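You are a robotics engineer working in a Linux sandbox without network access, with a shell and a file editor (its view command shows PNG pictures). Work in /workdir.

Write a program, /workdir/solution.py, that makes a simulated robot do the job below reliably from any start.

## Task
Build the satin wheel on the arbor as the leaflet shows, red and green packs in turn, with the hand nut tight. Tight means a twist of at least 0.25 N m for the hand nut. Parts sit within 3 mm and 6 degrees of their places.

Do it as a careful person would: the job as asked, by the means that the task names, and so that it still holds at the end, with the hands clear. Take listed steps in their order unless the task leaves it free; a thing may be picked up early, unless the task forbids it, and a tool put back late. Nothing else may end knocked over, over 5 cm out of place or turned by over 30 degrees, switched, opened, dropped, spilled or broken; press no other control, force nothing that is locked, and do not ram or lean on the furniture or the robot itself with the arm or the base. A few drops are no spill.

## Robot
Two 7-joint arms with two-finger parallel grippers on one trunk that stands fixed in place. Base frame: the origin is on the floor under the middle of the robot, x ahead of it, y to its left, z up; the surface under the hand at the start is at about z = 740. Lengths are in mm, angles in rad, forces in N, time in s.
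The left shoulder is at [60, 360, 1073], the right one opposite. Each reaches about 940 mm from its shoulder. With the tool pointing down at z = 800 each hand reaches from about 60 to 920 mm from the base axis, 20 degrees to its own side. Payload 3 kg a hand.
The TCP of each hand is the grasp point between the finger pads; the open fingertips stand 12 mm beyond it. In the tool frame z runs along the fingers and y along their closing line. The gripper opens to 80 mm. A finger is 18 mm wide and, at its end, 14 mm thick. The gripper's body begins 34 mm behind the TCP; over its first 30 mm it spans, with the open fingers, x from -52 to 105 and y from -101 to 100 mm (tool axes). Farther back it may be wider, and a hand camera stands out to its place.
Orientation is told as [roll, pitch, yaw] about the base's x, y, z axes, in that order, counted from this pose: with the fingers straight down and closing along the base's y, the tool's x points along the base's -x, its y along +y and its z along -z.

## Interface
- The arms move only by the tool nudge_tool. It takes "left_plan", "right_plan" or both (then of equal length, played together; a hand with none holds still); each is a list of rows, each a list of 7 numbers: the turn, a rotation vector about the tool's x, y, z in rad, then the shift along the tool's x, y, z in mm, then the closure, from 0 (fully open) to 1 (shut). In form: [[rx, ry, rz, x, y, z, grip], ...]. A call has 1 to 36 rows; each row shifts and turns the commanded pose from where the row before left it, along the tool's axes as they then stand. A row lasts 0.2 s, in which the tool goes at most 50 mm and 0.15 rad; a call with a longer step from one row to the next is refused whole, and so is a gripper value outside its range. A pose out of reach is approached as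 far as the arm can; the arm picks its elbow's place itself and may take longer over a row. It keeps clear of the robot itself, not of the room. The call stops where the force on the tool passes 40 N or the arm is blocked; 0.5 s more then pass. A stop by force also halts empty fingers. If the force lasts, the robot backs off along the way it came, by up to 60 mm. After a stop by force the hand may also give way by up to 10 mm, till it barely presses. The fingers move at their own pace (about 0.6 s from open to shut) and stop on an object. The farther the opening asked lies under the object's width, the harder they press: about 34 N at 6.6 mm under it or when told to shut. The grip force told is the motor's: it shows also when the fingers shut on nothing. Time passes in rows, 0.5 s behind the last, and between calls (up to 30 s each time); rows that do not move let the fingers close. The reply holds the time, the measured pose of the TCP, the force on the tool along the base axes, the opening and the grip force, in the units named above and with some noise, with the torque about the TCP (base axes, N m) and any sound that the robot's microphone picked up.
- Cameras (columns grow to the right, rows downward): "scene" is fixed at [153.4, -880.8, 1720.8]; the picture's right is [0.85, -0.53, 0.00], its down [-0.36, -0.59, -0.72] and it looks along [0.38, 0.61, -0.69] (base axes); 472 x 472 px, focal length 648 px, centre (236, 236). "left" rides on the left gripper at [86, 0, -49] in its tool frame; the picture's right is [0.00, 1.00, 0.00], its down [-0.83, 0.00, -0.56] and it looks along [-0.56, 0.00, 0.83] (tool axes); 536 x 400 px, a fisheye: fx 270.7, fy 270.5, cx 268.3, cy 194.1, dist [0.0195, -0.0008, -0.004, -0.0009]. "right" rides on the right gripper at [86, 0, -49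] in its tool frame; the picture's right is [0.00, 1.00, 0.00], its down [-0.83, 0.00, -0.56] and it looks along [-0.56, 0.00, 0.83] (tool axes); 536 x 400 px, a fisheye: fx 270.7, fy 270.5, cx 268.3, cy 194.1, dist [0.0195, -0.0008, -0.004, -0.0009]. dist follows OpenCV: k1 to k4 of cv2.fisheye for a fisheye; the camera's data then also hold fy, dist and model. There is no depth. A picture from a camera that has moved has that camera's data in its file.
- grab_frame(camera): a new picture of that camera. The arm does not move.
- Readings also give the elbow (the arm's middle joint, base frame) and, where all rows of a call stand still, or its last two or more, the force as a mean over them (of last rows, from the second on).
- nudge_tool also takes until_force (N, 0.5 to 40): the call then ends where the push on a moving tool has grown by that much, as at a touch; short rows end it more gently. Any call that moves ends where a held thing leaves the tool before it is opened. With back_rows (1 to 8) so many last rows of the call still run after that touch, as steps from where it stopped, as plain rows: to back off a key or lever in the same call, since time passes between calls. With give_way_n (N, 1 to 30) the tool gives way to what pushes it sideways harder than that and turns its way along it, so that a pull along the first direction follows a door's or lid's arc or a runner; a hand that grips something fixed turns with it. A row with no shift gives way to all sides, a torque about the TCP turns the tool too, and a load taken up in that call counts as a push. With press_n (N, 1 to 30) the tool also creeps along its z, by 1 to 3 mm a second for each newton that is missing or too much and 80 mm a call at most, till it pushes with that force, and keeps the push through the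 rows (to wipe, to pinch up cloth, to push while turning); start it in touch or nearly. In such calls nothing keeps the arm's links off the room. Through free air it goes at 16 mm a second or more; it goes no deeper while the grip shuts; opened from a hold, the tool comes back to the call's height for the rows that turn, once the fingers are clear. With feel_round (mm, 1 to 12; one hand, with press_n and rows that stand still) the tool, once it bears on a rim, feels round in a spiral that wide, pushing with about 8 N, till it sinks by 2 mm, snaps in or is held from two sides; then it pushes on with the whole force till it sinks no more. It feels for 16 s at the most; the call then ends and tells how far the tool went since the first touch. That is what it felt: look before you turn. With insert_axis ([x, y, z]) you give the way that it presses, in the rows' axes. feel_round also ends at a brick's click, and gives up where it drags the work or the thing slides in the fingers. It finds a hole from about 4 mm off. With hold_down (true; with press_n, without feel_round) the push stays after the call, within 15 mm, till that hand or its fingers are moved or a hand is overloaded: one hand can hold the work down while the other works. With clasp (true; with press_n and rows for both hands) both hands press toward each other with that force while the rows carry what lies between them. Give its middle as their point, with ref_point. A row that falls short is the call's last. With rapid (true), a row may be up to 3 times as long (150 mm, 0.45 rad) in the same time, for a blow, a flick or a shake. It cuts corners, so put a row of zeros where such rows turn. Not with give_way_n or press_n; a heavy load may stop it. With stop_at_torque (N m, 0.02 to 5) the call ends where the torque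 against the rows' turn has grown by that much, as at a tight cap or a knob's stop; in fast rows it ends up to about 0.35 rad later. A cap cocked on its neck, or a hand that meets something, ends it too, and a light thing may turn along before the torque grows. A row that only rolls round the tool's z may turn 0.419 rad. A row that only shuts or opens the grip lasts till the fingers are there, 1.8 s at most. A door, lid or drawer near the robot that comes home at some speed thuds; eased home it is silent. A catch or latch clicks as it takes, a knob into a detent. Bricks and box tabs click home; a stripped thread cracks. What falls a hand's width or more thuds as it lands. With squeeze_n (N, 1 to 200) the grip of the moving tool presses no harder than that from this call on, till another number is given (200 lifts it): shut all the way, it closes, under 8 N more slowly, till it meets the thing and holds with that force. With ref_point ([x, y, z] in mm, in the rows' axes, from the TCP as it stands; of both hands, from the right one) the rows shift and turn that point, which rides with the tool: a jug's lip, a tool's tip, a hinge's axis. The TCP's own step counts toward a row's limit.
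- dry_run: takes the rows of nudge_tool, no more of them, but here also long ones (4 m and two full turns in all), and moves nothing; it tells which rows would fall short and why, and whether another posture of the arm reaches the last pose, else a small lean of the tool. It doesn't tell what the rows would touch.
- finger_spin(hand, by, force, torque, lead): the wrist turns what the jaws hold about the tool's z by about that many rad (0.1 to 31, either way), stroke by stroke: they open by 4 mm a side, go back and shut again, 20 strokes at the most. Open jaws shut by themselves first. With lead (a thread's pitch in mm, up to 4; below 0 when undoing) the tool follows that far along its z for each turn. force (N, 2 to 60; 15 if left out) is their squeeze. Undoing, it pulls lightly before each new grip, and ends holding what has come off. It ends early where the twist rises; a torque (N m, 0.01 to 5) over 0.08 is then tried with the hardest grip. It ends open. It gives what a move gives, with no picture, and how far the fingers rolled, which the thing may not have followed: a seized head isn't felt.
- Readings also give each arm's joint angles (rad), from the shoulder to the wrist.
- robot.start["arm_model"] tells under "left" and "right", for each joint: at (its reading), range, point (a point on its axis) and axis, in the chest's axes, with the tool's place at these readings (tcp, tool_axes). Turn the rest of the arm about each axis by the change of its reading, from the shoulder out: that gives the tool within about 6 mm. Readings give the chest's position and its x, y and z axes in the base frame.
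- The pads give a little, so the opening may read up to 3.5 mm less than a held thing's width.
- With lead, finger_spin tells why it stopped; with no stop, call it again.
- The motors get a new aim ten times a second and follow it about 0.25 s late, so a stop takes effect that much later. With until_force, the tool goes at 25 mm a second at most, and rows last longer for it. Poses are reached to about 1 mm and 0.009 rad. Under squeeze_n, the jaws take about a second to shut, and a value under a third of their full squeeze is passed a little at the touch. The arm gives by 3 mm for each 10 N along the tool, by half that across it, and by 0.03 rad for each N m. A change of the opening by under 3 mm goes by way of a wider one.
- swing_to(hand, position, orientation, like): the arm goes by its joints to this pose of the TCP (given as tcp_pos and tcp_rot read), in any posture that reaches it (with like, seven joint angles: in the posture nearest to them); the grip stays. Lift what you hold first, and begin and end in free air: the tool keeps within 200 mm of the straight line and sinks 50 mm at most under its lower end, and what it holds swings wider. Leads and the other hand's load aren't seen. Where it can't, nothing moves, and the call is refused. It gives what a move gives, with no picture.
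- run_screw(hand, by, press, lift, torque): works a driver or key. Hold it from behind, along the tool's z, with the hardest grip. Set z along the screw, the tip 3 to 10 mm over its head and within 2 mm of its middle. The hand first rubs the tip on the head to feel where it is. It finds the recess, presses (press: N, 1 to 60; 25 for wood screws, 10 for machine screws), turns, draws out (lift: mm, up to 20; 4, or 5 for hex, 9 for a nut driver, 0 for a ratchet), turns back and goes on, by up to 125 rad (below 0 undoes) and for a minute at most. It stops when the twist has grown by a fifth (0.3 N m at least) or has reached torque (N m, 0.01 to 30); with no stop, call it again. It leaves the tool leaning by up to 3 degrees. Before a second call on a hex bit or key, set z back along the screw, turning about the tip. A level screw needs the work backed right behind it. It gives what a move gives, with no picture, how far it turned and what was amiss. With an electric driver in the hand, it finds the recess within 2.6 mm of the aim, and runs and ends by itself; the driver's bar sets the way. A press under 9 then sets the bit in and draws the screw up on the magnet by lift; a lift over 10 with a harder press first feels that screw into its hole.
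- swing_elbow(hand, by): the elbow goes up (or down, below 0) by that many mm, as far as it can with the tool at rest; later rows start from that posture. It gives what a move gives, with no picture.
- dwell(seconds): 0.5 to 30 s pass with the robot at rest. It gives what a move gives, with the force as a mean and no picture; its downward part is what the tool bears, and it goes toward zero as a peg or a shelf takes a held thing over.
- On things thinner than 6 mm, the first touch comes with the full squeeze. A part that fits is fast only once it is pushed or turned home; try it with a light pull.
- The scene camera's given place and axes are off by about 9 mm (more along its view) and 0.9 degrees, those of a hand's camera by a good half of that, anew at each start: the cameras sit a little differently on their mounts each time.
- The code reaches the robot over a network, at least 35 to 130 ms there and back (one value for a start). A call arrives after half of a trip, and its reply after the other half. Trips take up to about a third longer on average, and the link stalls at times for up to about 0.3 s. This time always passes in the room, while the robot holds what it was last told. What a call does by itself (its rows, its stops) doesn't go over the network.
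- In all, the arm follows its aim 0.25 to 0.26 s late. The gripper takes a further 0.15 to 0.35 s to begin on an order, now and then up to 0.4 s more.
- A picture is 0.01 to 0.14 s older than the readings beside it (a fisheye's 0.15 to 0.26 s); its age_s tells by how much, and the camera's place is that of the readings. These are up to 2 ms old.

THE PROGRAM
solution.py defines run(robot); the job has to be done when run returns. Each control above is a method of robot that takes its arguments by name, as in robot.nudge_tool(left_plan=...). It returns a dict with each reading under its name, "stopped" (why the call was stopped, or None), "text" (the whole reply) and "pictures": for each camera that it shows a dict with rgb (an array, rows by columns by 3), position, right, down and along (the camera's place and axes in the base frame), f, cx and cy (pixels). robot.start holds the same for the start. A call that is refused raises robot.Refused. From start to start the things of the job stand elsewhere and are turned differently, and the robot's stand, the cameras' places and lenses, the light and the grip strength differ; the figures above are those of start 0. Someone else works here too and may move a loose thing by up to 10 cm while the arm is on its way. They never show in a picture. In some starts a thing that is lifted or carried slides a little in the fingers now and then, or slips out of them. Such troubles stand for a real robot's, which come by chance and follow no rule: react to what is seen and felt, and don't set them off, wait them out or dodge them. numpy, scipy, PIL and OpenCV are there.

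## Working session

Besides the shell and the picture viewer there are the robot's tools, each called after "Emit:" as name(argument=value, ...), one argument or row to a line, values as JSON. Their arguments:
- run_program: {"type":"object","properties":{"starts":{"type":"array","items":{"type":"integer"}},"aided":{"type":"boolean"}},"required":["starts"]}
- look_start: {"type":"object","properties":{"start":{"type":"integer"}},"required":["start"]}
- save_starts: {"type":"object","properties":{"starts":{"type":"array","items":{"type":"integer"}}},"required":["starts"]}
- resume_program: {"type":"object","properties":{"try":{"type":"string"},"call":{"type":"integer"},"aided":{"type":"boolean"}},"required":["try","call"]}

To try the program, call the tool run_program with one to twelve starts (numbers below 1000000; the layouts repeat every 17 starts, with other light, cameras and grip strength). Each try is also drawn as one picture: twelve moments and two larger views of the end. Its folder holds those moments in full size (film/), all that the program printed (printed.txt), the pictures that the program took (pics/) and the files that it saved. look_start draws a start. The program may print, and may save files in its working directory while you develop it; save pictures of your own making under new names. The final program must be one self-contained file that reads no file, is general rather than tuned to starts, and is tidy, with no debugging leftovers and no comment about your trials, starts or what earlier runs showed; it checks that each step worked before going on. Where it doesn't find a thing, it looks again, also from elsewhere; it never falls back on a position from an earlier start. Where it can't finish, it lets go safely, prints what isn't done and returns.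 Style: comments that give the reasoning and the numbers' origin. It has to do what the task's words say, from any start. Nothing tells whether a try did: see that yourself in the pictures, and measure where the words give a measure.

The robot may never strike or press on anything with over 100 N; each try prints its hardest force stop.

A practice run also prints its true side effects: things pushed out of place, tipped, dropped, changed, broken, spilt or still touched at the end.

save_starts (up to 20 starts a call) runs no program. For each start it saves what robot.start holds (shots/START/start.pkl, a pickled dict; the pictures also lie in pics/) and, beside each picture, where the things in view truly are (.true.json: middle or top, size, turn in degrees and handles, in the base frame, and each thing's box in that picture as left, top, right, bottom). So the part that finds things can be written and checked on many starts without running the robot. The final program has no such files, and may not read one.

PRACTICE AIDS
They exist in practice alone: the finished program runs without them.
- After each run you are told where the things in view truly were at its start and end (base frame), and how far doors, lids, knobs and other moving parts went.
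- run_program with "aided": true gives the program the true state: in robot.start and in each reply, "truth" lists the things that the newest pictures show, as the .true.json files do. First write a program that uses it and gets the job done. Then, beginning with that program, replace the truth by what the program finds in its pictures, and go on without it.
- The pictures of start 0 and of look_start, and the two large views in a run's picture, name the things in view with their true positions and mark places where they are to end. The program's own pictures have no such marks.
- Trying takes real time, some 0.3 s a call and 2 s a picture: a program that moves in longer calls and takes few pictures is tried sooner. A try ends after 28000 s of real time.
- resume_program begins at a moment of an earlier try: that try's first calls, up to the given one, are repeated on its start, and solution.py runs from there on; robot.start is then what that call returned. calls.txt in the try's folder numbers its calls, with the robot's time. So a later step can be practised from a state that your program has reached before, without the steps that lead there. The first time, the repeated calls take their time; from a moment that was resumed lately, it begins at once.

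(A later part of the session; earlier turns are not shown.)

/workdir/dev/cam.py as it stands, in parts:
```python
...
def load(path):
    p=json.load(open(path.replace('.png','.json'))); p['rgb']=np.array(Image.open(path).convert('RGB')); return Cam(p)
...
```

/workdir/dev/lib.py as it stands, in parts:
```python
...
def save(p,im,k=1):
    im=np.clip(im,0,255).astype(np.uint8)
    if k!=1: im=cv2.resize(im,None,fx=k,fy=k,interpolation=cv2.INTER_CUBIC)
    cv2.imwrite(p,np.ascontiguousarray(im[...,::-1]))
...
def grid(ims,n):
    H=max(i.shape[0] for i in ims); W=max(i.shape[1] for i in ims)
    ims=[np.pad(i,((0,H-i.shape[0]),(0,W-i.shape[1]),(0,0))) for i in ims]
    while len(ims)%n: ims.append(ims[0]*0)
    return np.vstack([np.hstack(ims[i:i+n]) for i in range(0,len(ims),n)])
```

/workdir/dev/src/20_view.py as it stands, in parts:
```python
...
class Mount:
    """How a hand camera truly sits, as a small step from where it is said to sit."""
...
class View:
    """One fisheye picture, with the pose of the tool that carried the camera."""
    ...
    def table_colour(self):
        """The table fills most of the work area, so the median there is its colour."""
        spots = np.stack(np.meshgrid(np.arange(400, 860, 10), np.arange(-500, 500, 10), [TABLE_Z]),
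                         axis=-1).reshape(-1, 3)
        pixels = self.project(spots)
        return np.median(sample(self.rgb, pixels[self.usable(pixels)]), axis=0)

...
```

```bash
cd /workdir && ls dev dev/src runs && cat dev/build.sh dev/lib.py && cat dev/src/10_base.py dev/src/20_view.py
```

```text
dev:
ba.py
build.sh
cal0.pkl
cam.py
lib.py
mot.py
overview.py
src
t1.py
t2.py
t3.py
t4.py
t5.py
t6.py
tail_collect.py

dev/src:
10_base.py
20_view.py
30_fit.py
40_find.py
50_arm.py

runs:
002_start1
003_start0
004_start0
005_start0
006_start0
006_start1
006_start12
006_start15
006_start2
006_start4
006_start5
006_start8
#!/bin/bash
# usage: build.sh tail.py ...
cd /workdir; cat dev/src/*.py "$@" > solution.py; python3 -m py_compile solution.py
import glob, json, pickle, sys, time
from PIL import Image
for f in sorted(glob.glob('/workdir/dev/src/*.py')): exec(compile(open(f).read(),f,'exec'))
np.set_printoptions(suppress=True,linewidth=200,precision=3)
def save(p,im,k=1):
    im=np.clip(im,0,255).astype(np.uint8)
    if k!=1: im=cv2.resize(im,None,fx=k,fy=k,interpolation=cv2.INTER_CUBIC)
    cv2.imwrite(p,np.ascontiguousarray(im[...,::-1]))
NOM=np.eye(4); NOM[:3,:3]=np.array([[0,1,0],[-0.8262,0,-0.5633],[-0.5633,0,0.8262]]).T; NOM[:3,3]=[86.1,0,-49.4]
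def loadview(f,mount,opening=80):
    p=json.load(open(f.replace('.png','.json'))); p['rgb']=np.array(Image.open(f).convert('RGB'))
    v=View(p,mount,None,opening); v.tool=v.told@inverse(NOM); v.name=f.split('/')[-1][:-4]
    if mount.table_colour is None: mount.table_colour=v.table_colour()
    return v
def grid(ims,n):
    H=max(i.shape[0] for i in ims); W=max(i.shape[1] for i in ims)
    ims=[np.pad(i,((0,H-i.shape[0]),(0,W-i.shape[1]),(0,0))) for i in ims]
    while len(ims)%n: ims.append(ims[0]*0)
    return np.vstack([np.hstack(ims[i:i+n]) for i in range(0,len(ims),n)])
import itertools
import math

import cv2
import numpy as np
from scipy import ndimage
from scipy.optimize import least_squares
from scipy.spatial.transform import Rotation

# ----------------------------------------------------------------------------
# Poses and solids (mm and rad; a pose is a 4 x 4 matrix)
# ----------------------------------------------------------------------------

UP = np.array([0.0, 0.0, 1.0])
DEG = math.pi / 180
FINGERS_DOWN = np.diag([-1.0, 1.0, -1.0, 1.0])  # the tool at roll = pitch = yaw = 0


def shift(x=0.0, y=0.0, z=0.0):
    pose = np.eye(4)
    pose[:3, 3] = x, y, z
    return pose


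def turn(x=0.0, y=0.0, z=0.0):
    """The pose of a rotation vector."""
    pose = np.eye(4)
    pose[:3, :3] = cv2.Rodrigues(np.array([x, y, z], float))[0]
    return pose


def step(six):
    return shift(*six[:3]) @ turn(*six[3:])


def between(a, b):
    """Shift and rotation vector that lead from pose a to pose b, in a's axes."""
    rel = inverse(a) @ b
    return np.r_[rel[:3, 3], Rotation.from_matrix(rel[:3, :3]).as_rotvec()]


def inverse(pose):
    out = np.eye(4)
    out[:3, :3] = pose[:3, :3].T
    out[:3, 3] = -pose[:3, :3].T @ pose[:3, 3]
    return out


def apply(pose, points):
    return np.asarray(points, float) @ pose[:3, :3].T + pose[:3, 3]


def unit(v):
    return v / (np.linalg.norm(v, axis=-1, keepdims=True) + 1e-12)


def wrap(angle, period=2 * math.pi):
    return (angle + period / 2) % period - period / 2


def heading(pose):
    return math.atan2(pose[1, 0], pose[0, 0])


def lean(pose):
    """Angle between the pose's z axis and the vertical, whichever end is up."""
    return math.acos(min(1.0, abs(pose[2, 2])))


def apart(a, b):
    return float(np.linalg.norm(a[:3, 3] - b[:3, 3]))


def circle(radius, z, count=48):
    a = np.arange(count) * 2 * math.pi / count
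    return np.c_[radius * np.cos(a), radius * np.sin(a), np.full(count, float(z))]


class Solid:
    """A box, or a cylinder about its z axis."""

    def __init__(self, pose, half, rounded=False):
        self.pose, self.half, self.rounded = pose, np.array(half, float), rounded

    @staticmethod
    def box(xs, ys, zs):
        span = np.sort([xs, ys, zs], axis=1)
        return Solid(shift(*span.mean(axis=1)), (span[:, 1] - span[:, 0]) / 2)

    @staticmethod
    def cylinder(radius, low, high):
        return Solid(shift(z=(low + high) / 2), (radius, radius, (high - low) / 2), True)

    def at(self, pose):
        return Solid(pose @ self.pose, self.half, self.rounded)

    def distance(self, points):
        """Signed distance of points from the surface."""
        q = np.abs((points - self.pose[:3, 3]) @ self.pose[:3, :3])
        if self.rounded:
            q = np.stack([np.hypot(q[..., 0], q[..., 1]), q[..., 2]], axis=-1) - self.half[1:]
        else:
            q = q - self.half
        return np.linalg.norm(np.maximum(q, 0), axis=-1) + np.minimum(q.max(axis=-1), 0)

    def corners(self):
        if self.rounded:
            own = np.vstack([circle(self.half[0], s * self.half[2]) for s in (-1, 1)])
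        else:
            own = np.array(list(itertools.product((-1, 1), repeat=3))) * self.half
        return apply(self.pose, own)

    def skin(self, spacing):
        """Points all over the surface."""
        grid = np.stack(np.meshgrid(*[np.linspace(-1, 1, math.ceil(2 * h / spacing) + 1)
                                      for h in self.half]), axis=-1).reshape(-1, 3)
        grid = grid[np.abs(grid).max(axis=1) > 0.999]
        if self.rounded:
            grid[:, :2] = unit(grid[:, :2]) * np.abs(grid[:, :2]).max(axis=1, keepdims=True)
        return apply(self.pose, grid * self.half)

    def hides(self, eye, points):
        """Whether the solid lies between the eye and each point."""
        back = inverse(self.pose)
        start, way = apply(back, eye), (points - eye) @ self.pose[:3, :3] + 1e-9
        ends = np.stack([(-self.half - start) / way, (self.half - start) / way])
        first, last = ends.min(axis=0).max(axis=-1), ends.max(axis=0).min(axis=-1)
        if self.rounded:
            a, b = (way[:, :2] ** 2).sum(axis=1), way[:, :2] @ start[:2]
            root = np.sqrt(np.maximum(b * b - a * (start[:2] @ start[:2] - self.half[0] ** 2), 0))
            first, last = np.maximum(first, (-b - root) / a), np.minimum(last, (-b + root) / a)
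        return (first < last) & (first < 1) & (last > 0)


# ----------------------------------------------------------------------------
# The hand
# ----------------------------------------------------------------------------

TABLE_Z = 740.0  # from the task; the calibration measures it anew
TIP = 12.0       # the fingertips stand this far beyond the TCP


def finger_solids(opening):
    """Pad, slanted middle and root of both fingers in the tool frame (read off side views)."""
    return [Solid.box((-x, x), (side * (opening / 2 + inner), side * (opening / 2 + outer)), zs)
            for side in (-1, 1)
            for x, inner, outer, zs in ((9, 0, 14, (-7, TIP)), (10, 8, 20, (-14, -7)),
                                        (10.5, 12, 26, (-34, -14)))]


# The rest of the hand: palm, housing, the block on its back, the camera, the camera's
# rod and the wrist. The outer bounds are the task's, the steps are read off side views.
BODY = [Solid.box((-21, 21), (-101, 100), (-60, -34)), Solid.box((-32, 32), (-103, 103), (-108, -60)),
        Solid.box((-52, -20), (-20, 20), (-85, -46)), Solid.box((74, 110), (-18, 18), (-86, -47)),
        Solid.box((30, 76), (-8, 8), (-100, -68)), Solid.cylinder(48, -260, -108)]


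# ----------------------------------------------------------------------------
# Pictures
# ----------------------------------------------------------------------------

def ramp(value, low, high):
    return np.clip((value - low) / (high - low), 0, 1)


def sample(image, pixels):
    """Bilinear values of an image at an array of (column, row) pairs."""
    flat = pixels.reshape(-1, 2).astype(np.float32)
    count = len(flat)
    flat = np.vstack([flat, np.zeros((256 - count % 256, 2), np.float32)]).reshape(-1, 256, 2)
    out = cv2.remap(image, flat, None, cv2.INTER_LINEAR, borderValue=0)
    return out.reshape((-1,) + image.shape[2:])[:count].reshape(pixels.shape[:-1] + image.shape[2:])


class Mount:
    """How a hand camera truly sits, as a small step from where it is said to sit."""

    def __init__(self):
        self.error = np.eye(4)
        self.table_colour = None


class View:
    """One fisheye picture, with the pose of the tool that carried the camera."""

    def __init__(self, picture, mount, tool, opening):
        self.rgb = np.asarray(picture["rgb"], np.float32)
        self.mount, self.tool, self.opening = mount, tool, opening
        self.told = shift(*picture["position"])
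        axes = np.array([picture["right"], picture["down"], picture["along"]], float).T
        self.told[:3, :3] = Rotation.from_matrix(axes).as_matrix()
        self.focal = np.array([picture["f"], picture["fy"]])
        self.centre = np.array([picture["cx"], picture["cy"]])
        self.lens = np.r_[np.asarray(picture["dist"], float)[::-1], 1.0]
        self.maps = {}

    @property
    def pose(self):
        return self.told @ self.mount.error

    @property
    def eye(self):
        return self.pose[:3, 3]

    def project(self, points, pose=None):
        pose = self.pose if pose is None else pose
        q = (points - pose[:3, 3]) @ pose[:3, :3]
        off = np.hypot(q[..., 0], q[..., 1]) + 1e-9
        angle = np.minimum(np.arctan2(off, q[..., 2]), 1.5)
        bent = angle * np.polyval(self.lens, angle * angle)
        return self.centre + self.focal * q[..., :2] * (bent / off)[..., None]

    def usable(self, pixels):
        """Whether pixels show the room rather than the lens's rim, the palm or a finger."""
        if "free" not in self.maps:
            rows, columns = self.rgb.shape[:2]
            free = np.zeros((rows, columns), np.uint8)
            cv2.circle(free, tuple(int(c) for c in self.centre), int(1.04 * self.focal[0]), 1, -1)
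            free[:2] = free[-2:] = free[:, :2] = free[:, -2:] = 0
            palm = [Solid.box((-21, 21), (y, y + 25), (-60, -34)) for y in range(-100, 100, 25)]
            for solid in finger_solids(self.opening) + palm:
                outline = self.project(apply(self.tool, solid.skin(12)))
                cv2.fillConvexPoly(free, cv2.convexHull(outline.round().astype(np.int32)), 0)
            self.maps["free"] = cv2.erode(free, np.ones((5, 5), np.uint8)).astype(np.float32)
        return sample(self.maps["free"], pixels) > 0.99

    def table_colour(self):
        """The table fills most of the work area, so the median there is its colour."""
        spots = np.stack(np.meshgrid(np.arange(400, 860, 10), np.arange(-500, 500, 10), [TABLE_Z]),
                         axis=-1).reshape(-1, 3)
        pixels = self.project(spots)
        return np.median(sample(self.rgb, pixels[self.usable(pixels)]), axis=0)

    def likeness(self, colour):
        """How much each pixel looks like a material, from 0 to 1.

        Hues are log ratios against the table's colour, which takes out the lamp, the
        camera's cast and the shadows. The limits lie midway between the materials' values.
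        """
        if colour not in self.maps:
            level = np.log((cv2.GaussianBlur(self.rgb, (0, 0), 0.7) + 4) / (self.mount.table_colour + 4))
            red, blue, light = level[..., 0] - level[..., 1], level[..., 2] - level[..., 1], level[..., 1]
            grey = ramp(blue - red, 0.06, 0.2) * ramp(red, -0.36, -0.26) * ramp(-blue, -0.5, -0.4)
            self.maps[colour] = {
                "red": lambda: ramp(red, 0.3, 0.7) * ramp(blue, -0.35, -0.15),
                "green": lambda: ramp(-red, 0.3, 0.6) * ramp(-blue, -0.2, 0.0),
                "brass": lambda: ramp(-blue, 0.4, 0.8),
                "wood": lambda: ramp(-blue, 0.1, 0.25) * ramp(red, 0.05, 0.2),
                "grey": lambda: grey,
                "paper": lambda: ramp(blue - red, 0.03, 0.1),
                "black": lambda: np.maximum(grey * ramp(-light, 0.1, 0.4),
                                            ramp(-light, 0.9, 1.4) * ramp(-abs(red), -0.35, -0.2)),
            }[colour]().astype(np.float32)
        return self.maps[colour]
```

```bash
cd /workdir && cat dev/src/30_fit.py dev/src/40_find.py dev/src/50_arm.py dev/tail_collect.py
```

```text
# ----------------------------------------------------------------------------
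# Fitting known shapes to the edges in pictures
# ----------------------------------------------------------------------------

class Edge:
    """Points on a shape's edge, each with the edge's direction and the way into the material.

    With a colour, the edge is where that material ends; without, any step in the picture.
    """

    def __init__(self, points, along, inward, colour=None):
        self.points, self.along, self.inward, self.colour = points, along, inward, colour

    def only(self, keep):
        return Edge(self.points[keep], self.along[keep], self.inward[keep], self.colour)


def along_corners(corners, spacing):
    """Evenly spread points, and their directions, on a closed polygon."""
    sides = np.roll(corners, -1, axis=0) - corners
    ends = np.cumsum(np.linalg.norm(sides, axis=1))
    at = np.arange(spacing / 2, ends[-1], spacing)
    side = np.searchsorted(ends, at)
    along = unit(sides[side])
    return corners[side] + sides[side] - along * (ends[side] - at)[:, None], along


def silhouette(corners, eye, colour, spacing):
    """The outline of the corners' convex hull, seen from the eye."""
    middle = corners.mean(axis=0)
    ahead = unit(middle - eye)
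    across = unit(np.cross(ahead, [0.31, 0.95, 0.03]))
    q = (corners - eye) @ np.c_[across, np.cross(ahead, across), ahead]
    hull = cv2.convexHull((q[:, :2] / np.maximum(q[:, 2:], 1)).astype(np.float32), returnPoints=False)
    points, along = along_corners(corners[hull.ravel()], spacing)
    return Edge(points, along, unit(middle - points), colour)


def rim(corners, colour, spacing, hole=False):
    """The border of a level face, given anticlockwise; for a hole the material lies outside."""
    points, along = along_corners(corners, spacing)
    return Edge(points, along, np.cross(UP, along) * (-1 if hole else 1), colour)


def in_picture(view, pose, edge, blockers):
    """The edge's unhidden points, their pixels and their outward normals in the picture."""
    world = apply(pose, edge.points)
    seen = view.usable(view.project(world))
    for solid in blockers:
        seen &= ~solid.hides(view.eye, world)
    edge = edge.only(seen)
    pixels, ahead, inside = (view.project(apply(pose, edge.points + 0.3 * way))
                             for way in (0, edge.along, edge.inward))
    normals = unit((ahead - pixels)[:, ::-1] * [1, -1])
    normals *= -np.sign(((inside - pixels) * normals).sum(axis=1))[:, None]
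    return edge, pixels, normals


class Sighting:
    """Where one picture really shows an edge: for each point, a line in the picture."""

    def __init__(self, view, pose, edge, blockers, reach):
        edge, pixels, normals = in_picture(view, pose, edge, blockers)
        offsets = np.arange(-reach - 2, reach + 2.1, 0.5)
        scan = pixels[:, None] + offsets[:, None] * normals[:, None]
        slope = np.linalg.norm(ndimage.gaussian_filter1d(sample(view.rgb, scan), 1.3, axis=1, order=1), axis=2)
        merit = np.sqrt(slope)
        if edge.colour:
            # The material has to end here, 2 px to either side telling.
            like = sample(view.likeness(edge.colour), scan)
            merit = merit * np.maximum(np.roll(like, 4, axis=1) - np.roll(like, -4, axis=1) - 0.25, 0)
        peak = (slope >= np.roll(slope, 1, axis=1)) & (slope > np.roll(slope, -1, axis=1)) & (slope > 0.8)
        merit *= peak * view.usable(scan) * (np.abs(offsets) <= reach) * np.exp(-0.5 * (offsets / reach) ** 2)
        rows = np.flatnonzero(merit.max(axis=1) > 0)
        best = merit[rows].argmax(axis=1)
        before, top, after = (slope[rows, best + k] for k in (-1, 0, 1))
        self.offsets = offsets[best] + 0.25 * (after - before) / (2 * top - before - after)
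        self.view, self.sought = view, len(pixels)
        self.points, self.normals = edge.points[rows], normals[rows]
        self.lines = (pixels[rows] * self.normals).sum(axis=1) + self.offsets

    def misses(self, pose, camera=None):
        return (self.view.project(apply(pose, self.points), camera) * self.normals).sum(axis=1) - self.lines


def solve(misses, spread, scale, rounds=4):
    """The numbers that bring the misses (px) to zero, each kept within about its spread.

    Gauss-Newton with Cauchy weights: misses well over the scale count as outliers.
    Returns the numbers and their standard errors.
    """
    x = np.zeros(len(spread))
    now = misses(x)
    slopes = np.stack([misses(1e-3 * s * e) - now for s, e in zip(spread, np.eye(len(x)))], axis=1) * 1e3
    for _ in range(rounds * 2):
        # Neighbouring points share their errors, so each one counts for a fraction only.
        weights = 0.5 / (scale ** 2 + (now + slopes @ x) ** 2)
        normal = slopes.T @ (slopes * weights[:, None]) + np.eye(len(x))
        x = np.linalg.solve(normal, -slopes.T @ (weights * now))
    return x * spread, np.sqrt(np.diag(np.linalg.inv(normal))) * spread


# ----------------------------------------------------------------------------
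# Finding things on the table
# ----------------------------------------------------------------------------

CELL = 3.0
PLAN_X, PLAN_Y = np.arange(300, 1020, CELL), np.arange(-700, 700, CELL)


def plan(views, colour, z):
    """A map of the level z: how much the pictures agree that the material is there."""
    spots = np.stack(np.meshgrid(PLAN_X, PLAN_Y, [z], indexing="ij"), axis=-1)[:, :, 0]
    total, weight = np.zeros(spots.shape[:2]), np.full(spots.shape[:2], 1e-6)
    for view in views:
        steep = unit(view.eye - spots)[..., 2]
        near = steep > 0.5  # flatter sights could meet the other hand
        pixels = view.project(spots[near])
        share = view.usable(pixels) * steep[near] ** 3
        total[near] += share * sample(view.likeness(colour), pixels)
        weight[near] += share
    return (total / weight).astype(np.float32)


def stencil(solid, margin):
    """A filter for plans: the mean over the solid's footprint less the mean over a band around it."""
    size = math.ceil((np.linalg.norm(solid.half[:2]) + margin) / CELL)
    axis = np.arange(-size, size + 1) * CELL
    spots = np.stack(np.meshgrid(axis, axis, [0], indexing="ij"), axis=-1)[:, :, 0]
    gap = Solid(solid.pose, np.r_[solid.half[:2], 1e3], solid.rounded).distance(spots)
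    inside, band = gap < 0, (gap > 0) & (gap < margin)
    return inside / inside.sum() - band / band.sum()


def best_place(chart, half, yaws, margin):
    """Score and pose of the rectangle that stands out most in a plan."""
    found = []
    for yaw in yaws:
        match = cv2.filter2D(chart, -1, stencil(Solid(turn(z=yaw), (*half, 1)), margin))
        i, j = np.unravel_index(match.argmax(), match.shape)
        found.append((match[i, j], shift(PLAN_X[i], PLAN_Y[j], TABLE_Z) @ turn(z=yaw)))
    return max(found, key=lambda item: item[0])


# ----------------------------------------------------------------------------
# The arms
# ----------------------------------------------------------------------------

# Link lengths, from the arm model in robot.start: shoulder to elbow, elbow to wrist, the
# forearm's axis against that chord, the wrist's offset, and from there to the TCP.
UPPER_ARM, FOREARM, FOREARM_KINK, WRIST_OFFSET, HAND_LENGTH = 326.6, 392.8, 12.1 * DEG, 88.0, 207.0
ROW_SHIFT, ROW_TURN, MOST_ROWS = 45.0, 0.14, 36  # just inside nudge_tool's limits
FULL_OPENING = 80.0


def tool_at(x, y, z, yaw):
    return shift(x, y, z) @ turn(z=yaw) @ FINGERS_DOWN


def tilt_and_yaw(tool):
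    """The tool's attitude as a yaw about the vertical, then a tilt (a rotation vector)."""
    axis = np.cross(-UP, tool[:3, 2])
    tilt = unit(axis) * math.atan2(np.linalg.norm(axis), -tool[2, 2])
    return tilt, heading(turn(*-tilt) @ tool @ FINGERS_DOWN)


class Link:
    """The line to the robot. It keeps the newest readings, which cover both arms."""

    def __init__(self, robot):
        self.robot, self.readings = robot, robot.start

    def call(self, control, **arguments):
        self.readings = getattr(self.robot, control)(**arguments)
        return self.readings


class Arm:
    def __init__(self, link, name):
        self.link, self.name, self.side = link, name, 1 if name == "left" else -1
        model = link.readings["arm_model"][name]
        self.shoulder = np.add(model["point"][0], link.readings["chest position"])
        self.roll_range = model["range"][6]
        self.closure = 0.0
        self.mount = Mount()
        self.first_view = self.view_of(link.readings["pictures"][name])
        self.mount.table_colour = self.first_view.table_colour()

    def reading(self, what):
        return self.link.readings[f"{self.name}_{what}"]

    @property
    def pose(self):
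        pose = shift(*self.reading("tcp_pos"))
        pose[:3, :3] = Rotation.from_euler("xyz", self.reading("tcp_rot")).as_matrix()
        return pose @ FINGERS_DOWN

    @property
    def opening(self):
        return self.reading("grip_width")

    def posture(self, tool):
        """With the elbow up: the wrist's place, the reach left over, and joints 6 and 7."""
        down = tool[:3, 2]
        root = tool[:3, 3] - HAND_LENGTH * down
        forearm = unit(root - self.shoulder)
        for _ in range(4):
            out = unit(forearm - (forearm @ down) * down)
            wrist = root - WRIST_OFFSET * out
            span = np.linalg.norm(wrist - self.shoulder)
            line = (wrist - self.shoulder) / span
            dip = FOREARM_KINK + math.acos(min(1.0, (FOREARM ** 2 + span ** 2 - UPPER_ARM ** 2) / (2 * FOREARM * span)))
            forearm = line * math.cos(dip) - unit(UP - line[2] * line) * math.sin(dip)
        roll = self.side * math.atan2(np.cross(out, tool[:3, 0]) @ down, -out @ tool[:3, 0])
        middle = sum(self.roll_range) / 2
        return wrist, UPPER_ARM + FOREARM - span, math.acos(forearm @ down), middle + wrap(roll - middle)

    def reaches(self, tool):
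        """Reach with a margin: short of the stretched arm, the straight wrist and joint 7's ends."""
        _, slack, bend, roll = self.posture(tool)
        return slack > 5 and 0.3 < bend < 2.5 and self.roll_range[0] + 0.12 < roll < self.roll_range[1] - 0.12

    def line(self, start, goal, pace=1.0):
        """The poses, one for each row, of a straight move that turns the way joint 7 can."""
        (tilt0, yaw0), (tilt1, yaw1) = tilt_and_yaw(start), tilt_and_yaw(goal)
        rolled = self.side * (self.posture(goal)[3] - self.posture(start)[3])
        swing = rolled + wrap(yaw1 - yaw0 - rolled)
        count = math.ceil(max(apart(start, goal) / ROW_SHIFT,
                              math.hypot(swing, np.linalg.norm(tilt1 - tilt0)) / ROW_TURN, 1e-3) / pace)
        return [shift(*(start[:3, 3] + share * (goal[:3, 3] - start[:3, 3])))
                @ turn(*(tilt0 + share * (tilt1 - tilt0))) @ turn(z=yaw0 + share * swing) @ FINGERS_DOWN
                for share in np.arange(1, count + 1) / count]

    def play(self, poses, rest=0, **options):
        """Go through the poses and stand still for some rows. Returns why it stopped early, if it did."""
        poses = [self.pose] + poses
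        rows = [[float(v) for v in np.roll(between(a, b), 3)] + [self.closure] for a, b in zip(poses, poses[1:])]
        rows += [[0.0] * 6 + [self.closure]] * rest
        for first in range(0, len(rows), MOST_ROWS):
            reply = self.link.call("nudge_tool", **{f"{self.name}_plan": rows[first:first + MOST_ROWS]}, **options)
            if reply["stopped"]:
                return reply["stopped"]
        return None

    def move(self, *goals, pace=1.0, rest=0, **options):
        poses = [self.pose]
        for goal in goals:
            poses += self.line(poses[-1], goal, pace)
        return self.play(poses[1:], rest, **options)

    def set_opening(self, opening, **options):
        self.closure = float(np.clip(1 - opening / FULL_OPENING, 0, 1))
        self.play([], 1, **options)

    def view_of(self, picture):
        return View(picture, self.mount, self.pose, self.opening)

    def look(self):
        return self.view_of(self.link.robot.grab_frame(camera=self.name)["pictures"][self.name])


import pickle
LOG=[]
def snap(arm,tag):
    r=arm.link.robot.grab_frame(camera=arm.name); p=r['pictures'][arm.name]
    LOG.append(dict(tag=tag,hand=arm.name,pic=p,tool=arm.pose,opening=arm.opening,truth=r.get('truth'),q=arm.reading('joint angles')))
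    return arm.view_of(p)
def run(robot):
    link=Link(robot); arms=[Arm(link,'left'),Arm(link,'right')]
    for a in arms: LOG.append(dict(tag='start',hand=a.name,pic=robot.start['pictures'][a.name],tool=a.pose,opening=a.opening,truth=robot.start.get('truth'),q=a.reading('joint angles')))
    views=[a.first_view for a in arms]
    park=lambda a: tool_at(460,a.side*520,1050,0)
    arms[1].move(park(arms[1]))
    for a in arms:
        for x,y in ((480,130),(720,130),(740,430),(480,430)):
            a.move(tool_at(x,a.side*y,1010,0),rest=3); views.append(snap(a,'survey'))
        a.move(park(a))
    score,P=best_place(plan(views,'grey',748),(60,60),np.arange(-45,45,7.5)*DEG,20)
    print(score,P[:3,3],heading(P))
    for a in arms:
        off=P[:3,3]-a.shoulder; az=math.atan2(off[1],off[0])
        for k,pitch,back,z in ((90,0,0,915),(0,0,45,915),(0,-30,160,935),(0,20,-20,925),(-90,0,0,915),(-135,-20,70,925),(-180,0,-20,915)):
            T=shift(P[0,3],P[1,3],z)@turn(z=az+a.side*k*DEG)@shift(-back)@turn(y=pitch*DEG)@FINGERS_DOWN
            while a.posture(T)[1]<8: T=shift(-5*math.cos(az),-5*math.sin(az))@T
            s=a.move(T,rest=3); snap(a,'cal')
            print(a.name,k,between(T,a.pose).round(3),s,np.round(a.posture(T)[2:],2),a.reading('joint angles'))
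        a.move(shift(z=60)@a.pose,park(a))
    pickle.dump(LOG,open('log.pkl','wb'))
```

```bash
cd /workdir && cat dev/t6.py dev/t2.py; cat shots/0/pics/000_scene.true.json | head -c 3000
```

```text
exec(open('dev/lib.py').read())
def fixture_edges(eye,d):
    H,hp,zs,rs,zt,rt=d
    plate=Solid.box((-H,H),(-H,H),(0,hp)); shaft=Solid.cylinder(10.2,zs+0.5,135)
    out=[]
    e=rim(np.array([[H,H,hp],[-H,H,hp],[-H,-H,hp],[H,-H,hp]],float),'grey',4)
    e=e.only(((eye-e.points)*e.inward).sum(1)>0)
    out.append(e.only(~Solid.cylinder(23,0,135).hides(eye,e.points)))
    e=rim(circle(rs,zs),None,2); out.append(e.only(~shaft.hides(eye,e.points)))
    e=silhouette(Solid.cylinder(10,zs,113).corners(),eye,None,3); out.append(e.only(abs(e.along[:,2])>0.9))
    out.append(rim(circle(rt,zt),None,1.5))
    return out
def draw(v,pose,edges,k=3,box=None):
    im=cv2.resize(np.clip(v.rgb*1.2,0,255).astype(np.uint8),None,fx=k,fy=k,interpolation=cv2.INTER_CUBIC)
    allp=[]
    for e in edges:
        for p in v.project(apply(pose,e.points)):
            allp.append(p); cv2.circle(im,tuple(((p+0.5)*k-0.5).round().astype(int)),1,(255,0,255),-1)
    allp=np.array(allp); lo=np.maximum(allp.min(0)-12,0)*k; hi=(allp.max(0)+12)*k
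    return im[int(lo[1]):int(hi[1]),int(lo[0]):int(hi[0])]
if __name__=='__main__':
  for h,ids in (('right',(3,6,8,11,13,15,18,20,22,25,27)),('left',(116,118,120,123,125,127,130,132,134,136,139))):
    m=Mount(); V=[loadview(f'runs/004_start0/pics/{n:03d}_{h}.png',m) for n in ids]
    m.error=step(pickle.load(open('dev/cal0.pkl','rb'))[h][0]); P=shift(670,-20,740); d=np.array([60,9,43,20,135,5.])
    for reach in (6,4,3,2,2,2):
        S=[[Sighting(v,P,e,[],reach) for e in fixture_edges(apply(inverse(P),v.eye),d)] for v in V]
        def mis(x,split=False):
            P1=P@step(np.r_[x[6:9],0,0,x[9]]); E=m.error@step(x[:6]); out=[[],[],[],[]]
            for ss in S:
                for i,s in enumerate(ss):
                    q=s.points.copy(); dd=x[10:]
                    if i==0: q[:,:2]*=1+dd[0]/60; q[:,2]+=dd[1]
                    if i==1: q[:,:2]*=1+dd[3]/20; q[:,2]+=dd[2]
                    if i==3: q[:,:2]*=1+dd[5]/5; q[:,2]+=dd[4]
                    out[i].append((s.view.project(apply(P1,q),s.view.told@E)*s.normals).sum(1)-s.lines)
            out=[np.concatenate(o) for o in out]
            return out if split else np.concatenate(out)
        x,se=solve(mis,np.r_[5,5,5,.02,.02,.02,5,5,.001,.02,3,3,3,1,3,1],reach*0.2)
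        r=mis(x,True)
        P=P@step(np.r_[x[6:9],0,0,x[9]]); m.error=m.error@step(x[:6]); d=d+x[10:]
    print(h,between(np.eye(4),m.error)*[1,1,1,1000,1000,1000],P[:3,3],heading(P)/DEG,d); print(se*1, [(len(a),np.median(abs(a)).round(2)) for a in r])
    if h=='right': save('viz/a.png',grid([draw(v,P,fixture_edges(apply(inverse(P),v.eye),d)) for v in V[:8]],4))
import sys; sys.path.insert(0,'dev')
from cam import *
run=sys.argv[1]; names=sys.argv[4:]; n=int(sys.argv[2]); k=float(sys.argv[3])
import glob
ims=[]
for x in names:
    f=glob.glob(f'runs/{run}*/pics/{x}*.png')[0]
    im=load(f).rgb.copy()
    if im.shape[0]!=400: im=cv2.resize(im,(536,400))
    im=np.clip(im*1.25,0,255).astype(np.uint8)
    cv2.putText(im,x,(3,15),0,0.5,(255,255,0)); ims.append(im)
while len(ims)%n: ims.append(ims[0]*0)
save('viz/a.png',np.vstack([np.hstack(ims[i:i+n]) for i in range(0,len(ims),n)]),k)
{"time_s": 0.0, "things": [{"name": "wheel flange", "centre": [788.0, 371.0, 745.0], "size": [58.0, 58.0, 10.0], "yaw": 77.0, "tilt": 0, "foot_top_z": [740.0, 750.0], "box": [172, 132, 194, 148]}, {"name": "wheel flange", "centre": [709.0, 137.0, 745.0], "size": [58.0, 58.0, 10.0], "yaw": 99.0, "tilt": 0, "foot_top_z": [740.0, 750.0], "box": [189, 190, 214, 210]}, {"name": "slotted hub", "centre": [741.0, -214.0, 760.0], "size": [58.0, 58.0, 40.0], "yaw": -109.0, "tilt": 0, "foot_top_z": [740.0, 780.0], "box": [287, 268, 318, 303]}, {"name": "red fleece pack", "centre": [789.0, 256.0, 760.0], "size": [60.0, 16.0, 39.0], "yaw": 108.0, "tilt": 0, "foot_top_z": [740.0, 779.0], "box": [195, 146, 216, 169]}, {"name": "red fleece pack", "centre": [473.0, 138.0, 760.0], "size": [60.0, 16.0, 39.0], "yaw": 17.0, "tilt": 0, "foot_top_z": [740.0, 779.0], "box": [95, 216, 121, 245]}, {"name": "red fleece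 pack", "centre": [550.0, 36.0, 760.0], "size": [60.0, 16.0, 39.0], "yaw": 14.0, "tilt": 0, "foot_top_z": [740.0, 779.0], "box": [148, 231, 174, 259]}, {"name": "red fleece pack", "centre": [810.0, 12.0, 760.0], "size": [60.0, 16.0, 39.0], "yaw": 94.0, "tilt": 0, "foot_top_z": [740.0, 779.0], "box": [257, 196, 278, 224]}, {"name": "green fleece pack", "centre": [712.0, -128.0, 760.0], "size": [60.0, 16.0, 39.0], "yaw": -38.0, "tilt": 0, "foot_top_z": [740.0, 779.0], "box": [252, 255, 282, 275]}, {"name": "green fleece pack", "centre": [475.0, -254.0, 760.0], "size": [60.0, 16.0, 39.0], "yaw": 98.0, "tilt": 0, "foot_top_z": [740.0, 779.0], "box": [184, 338, 210, 373]}, {"name": "green fleece pack", "centre": [585.0, -177.0, 760.0], "size": [60.0, 16.0, 39.0], "yaw": 3.0, "tilt": 0, "foot_top_z": [740.0, 779.0], "box": [213, 289, 242, 318]}, {"name": "green fleece pack", "centre": [747.0, -351.0, 760.0], "size": [60.0, 16.0, 39.0], "yaw": -125.0, "tilt": 0, "foot_top_z": [740.0, 779.0], "box": [343, 312, 355, 349]}, {"name": "brass collar", "centre": [510.0, -103.0, 746.0], "size": [32.0, 32.0, 12.0], "yaw": -57.0, "tilt": 0, "foot_top_z": [740.0, 752.0], "box": [167, 292, 184, 308]}, {"name": "hand nut", "centre": [555.0, -255.0, 753.0], "size": [48.0, 42.0, 26.0], "yaw": 89.0, "tilt": 0, "foot_top_z": [740.0, 766.0], "box": [222, 327, 248, 351]}, {"name": "pack rack", "centre": [635.0, 290.0, 748.0], "size": [184.0, 80.0, 17.0], "yaw": -90.0, "tilt": 0, "foot_top_z": [740.0, 757.0], "box": [113, 151, 177, 203]}, {"name": "pack rack", "centre": [635.0, -330.0, 748.0], "size": [184.0, 80.0, 17.0], "yaw": -90.0, "tilt": 0, "foot_top_z": [740.0, 757.0], "box": [248, 311, 341, 400]}]}
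```

View /workdir/start0/pics/000_scene.png

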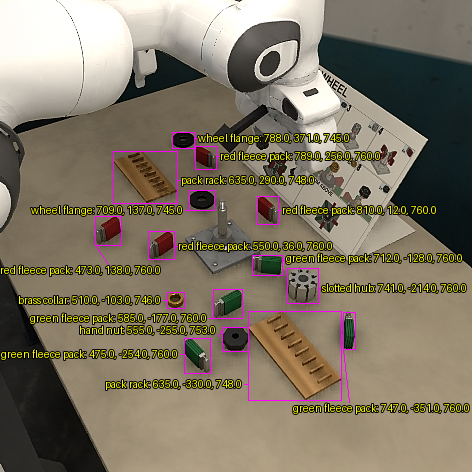

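```bash
cd /workdir && mkdir -p viz && cat > dev/logs.py <<'EOF'
exec(open('/workdir/dev/lib.py').read())
def loadlog(path):
    L=pickle.load(open(path+'/log.pkl','rb')); mounts={'left':Mount(),'right':Mount()}; out=[]
    for d in L:
        if 'pic' not in d: continue
        v=View(d['pic'],mounts[d['hand']],d['tool'],d['opening']); v.tag=d['tag']; v.hand=d['hand']; v.truth=d.get('truth'); v.q=d.get('q'); v.d=d
        if v.mount.table_colour is None: v.mount.table_colour=v.table_colour()
        out.append(v)
    return out,mounts
EOF
python3 - <<'EOF'
exec(open('dev/logs.py').read())
V,m=loadlog('runs/006_start1')
print([(v.tag,v.hand) for v in V])
save('viz/a.png',grid([v.rgb*1.2 for v in V if v.tag=='survey'],3))
save('viz/b.png',grid([v.rgb*1.2 for v in V if v.tag=='cal' and v.hand=='left'],3))
print(V[2].truth if not isinstance(V[2].truth,dict) else V[2].truth.keys())
EOF
ls runs/004_start0/pics | tr '\n' ' '; ls runs/003_start0/pics | tr '\n' ' '
```

```text
[('start', 'left'), ('start', 'right'), ('survey', 'left'), ('survey', 'left'), ('survey', 'left'), ('survey', 'left'), ('survey', 'right'), ('survey', 'right'), ('survey', 'right'), ('survey', 'right'), ('cal', 'left'), ('cal', 'left'), ('cal', 'left'), ('cal', 'left'), ('cal', 'left'), ('cal', 'left'), ('cal', 'left'), ('cal', 'right'), ('cal', 'right'), ('cal', 'right'), ('cal', 'right'), ('cal', 'right'), ('cal', 'right'), ('cal', 'right')]
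[{'name': 'wheel flange', 'centre': [737.0, -119.0, 745.0], 'size': [58.0, 58.0, 10.0], 'yaw': 109.0, 'tilt': 0, 'foot_top_z': [740.0, 750.0]}, {'name': 'wheel flange', 'centre': [611.0, 100.0, 745.0], 'size': [58.0, 58.0, 10.0], 'yaw': 11.0, 'tilt': 0, 'foot_top_z': [740.0, 750.0]}, {'name': 'slotted hub', 'centre': [806.0, 157.0, 760.0], 'size': [58.0, 58.0, 40.0], 'yaw': 69.0, 'tilt': 0, 'foot_top_z': [740.0, 780.0]}, {'name': 'red fleece pack', 'centre': [759.0, 416.0, 768.0], 'size': [60.0, 16.0, 39.0], 'yaw': -43.0, 'tilt': 20, 'foot_top_z': [740.0, 796.0]}, {'name': 'red fleece pack', 'centre': [611.0, 190.0, 760.0], 'size': [60.0, 16.0, 39.0], 'yaw': -116.0, 'tilt': 0, 'foot_top_z': [740.0, 779.0]}, {'name': 'red fleece pack', 'centre': [892.0, 330.0, 760.0], 'size': [60.0, 16.0, 39.0], 'yaw': -7.0, 'tilt': 0, 'foot_top_z': [740.0, 779.0]}, {'name': 'red fleece pack', 'centre': [673.0, 12.0, 760.0], 'size': [60.0, 16.0, 39.0], 'yaw': 73.0, 'tilt': 0, 'foot_top_z': [740.0, 779.0]}, {'name': 'green fleece pack', 'centre': [640.0, -180.0, 760.0], 'size': [60.0, 16.0, 39.0], 'yaw': -172.0, 'tilt': 0, 'foot_top_z': [740.0, 779.0]}, {'name': 'green fleece pack', 'centre': [845.0, -311.0, 760.0], 'size': [60.0, 16.0, 39.0], 'yaw': 32.0, 'tilt': 0, 'foot_top_z': [740.0, 779.0]}, {'name': 'green fleece pack', 'centre': [654.0, -434.0, 760.0], 'size': [60.0, 16.0, 39.0], 'yaw': 50.0, 'tilt': 0, 'foot_top_z': [740.0, 779.0]}, {'name': 'green fleece pack', 'centre': [875.0, -190.0, 760.0], 'size': [60.0, 16.0, 39.0], 'yaw': 40.0, 'tilt': 0, 'foot_top_z': [740.0, 779.0]}, {'name': 'brass collar', 'centre': [725.0, 141.0, 746.0], 'size': [32.0, 32.0, 12.0], 'yaw': 7.0, 'tilt': 0, 'foot_top_z': [740.0, 752.0]}, {'name': 'hand nut', 'centre': [610.0, -48.0, 753.0], 'size': [48.0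, 42.0, 26.0], 'yaw': 31.0, 'tilt': 0, 'foot_top_z': [740.0, 766.0]}, {'name': 'pack rack', 'centre': [719.0, 330.0, 748.0], 'size': [184.0, 80.0, 17.0], 'yaw': -88.0, 'tilt': 0, 'foot_top_z': [740.0, 757.0]}]
000_left.json 000_left.png 000_right.json 000_right.png 000_scene.json 000_scene.png 003_right.json 003_right.png 006_right.json 006_right.png 008_right.json 008_right.png 011_right.json 011_right.png 013_right.json 013_right.png 015_right.json 015_right.png 018_right.json 018_right.png 020_right.json 020_right.png 022_right.json 022_right.png 025_right.json 025_right.png 027_right.json 027_right.png 032_right.json 032_right.png 037_right.json 037_right.png 042_right.json 042_right.png 047_right.json 047_right.png 052_right.json 052_right.png 057_right.json 057_right.png 063_right.json 063_right.png 065_right.json 065_right.png 070_right.json 070_right.png 075_right.json 075_right.png 080_right.json 080_right.png 085_right.json 085_right.png 087_right.json 087_right.png 090_right.json 090_right.png 095_right.json 095_right.png 097_right.json 097_right.png 099_right.json 099_right.png 102_left.json 102_left.png 103_right.json 103_right.png 105_right.json 105_right.png 107_right.json 107_right.png 110_left.json 110_left.png 111_right.json 111_right.png 116_left.json 116_left.png 118_left.json 118_left.png 120_left.json 120_left.png 123_left.json 123_left.png 125_left.json 125_left.png 127_left.json 127_left.png 130_left.json 130_left.png 132_left.json 132_left.png 134_left.json 134_left.png 136_left.json 136_left.png 139_left.json 139_left.png 143_left.json 143_left.png 000_left.json 000_left.png 000_right.json 000_right.png 000_scene.json 000_scene.png 003_left.json 003_left.png 006_left.json 006_left.png 008_left.json 008_left.png 010_left.json 010_left.png 012_left.json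 012_left.png 014_left.json 014_left.png 017_left.json 017_left.png 019_left.json 019_left.png 021_left.json 021_left.png 025_left.json 025_left.png 027_left.json 027_left.png 031_left.json 031_left.png 033_left.json 033_left.png 038_right.json 038_right.png 040_right.json 040_right.png 044_right.json 044_right.png 046_right.json 046_right.png 048_right.json 048_right.png 
```

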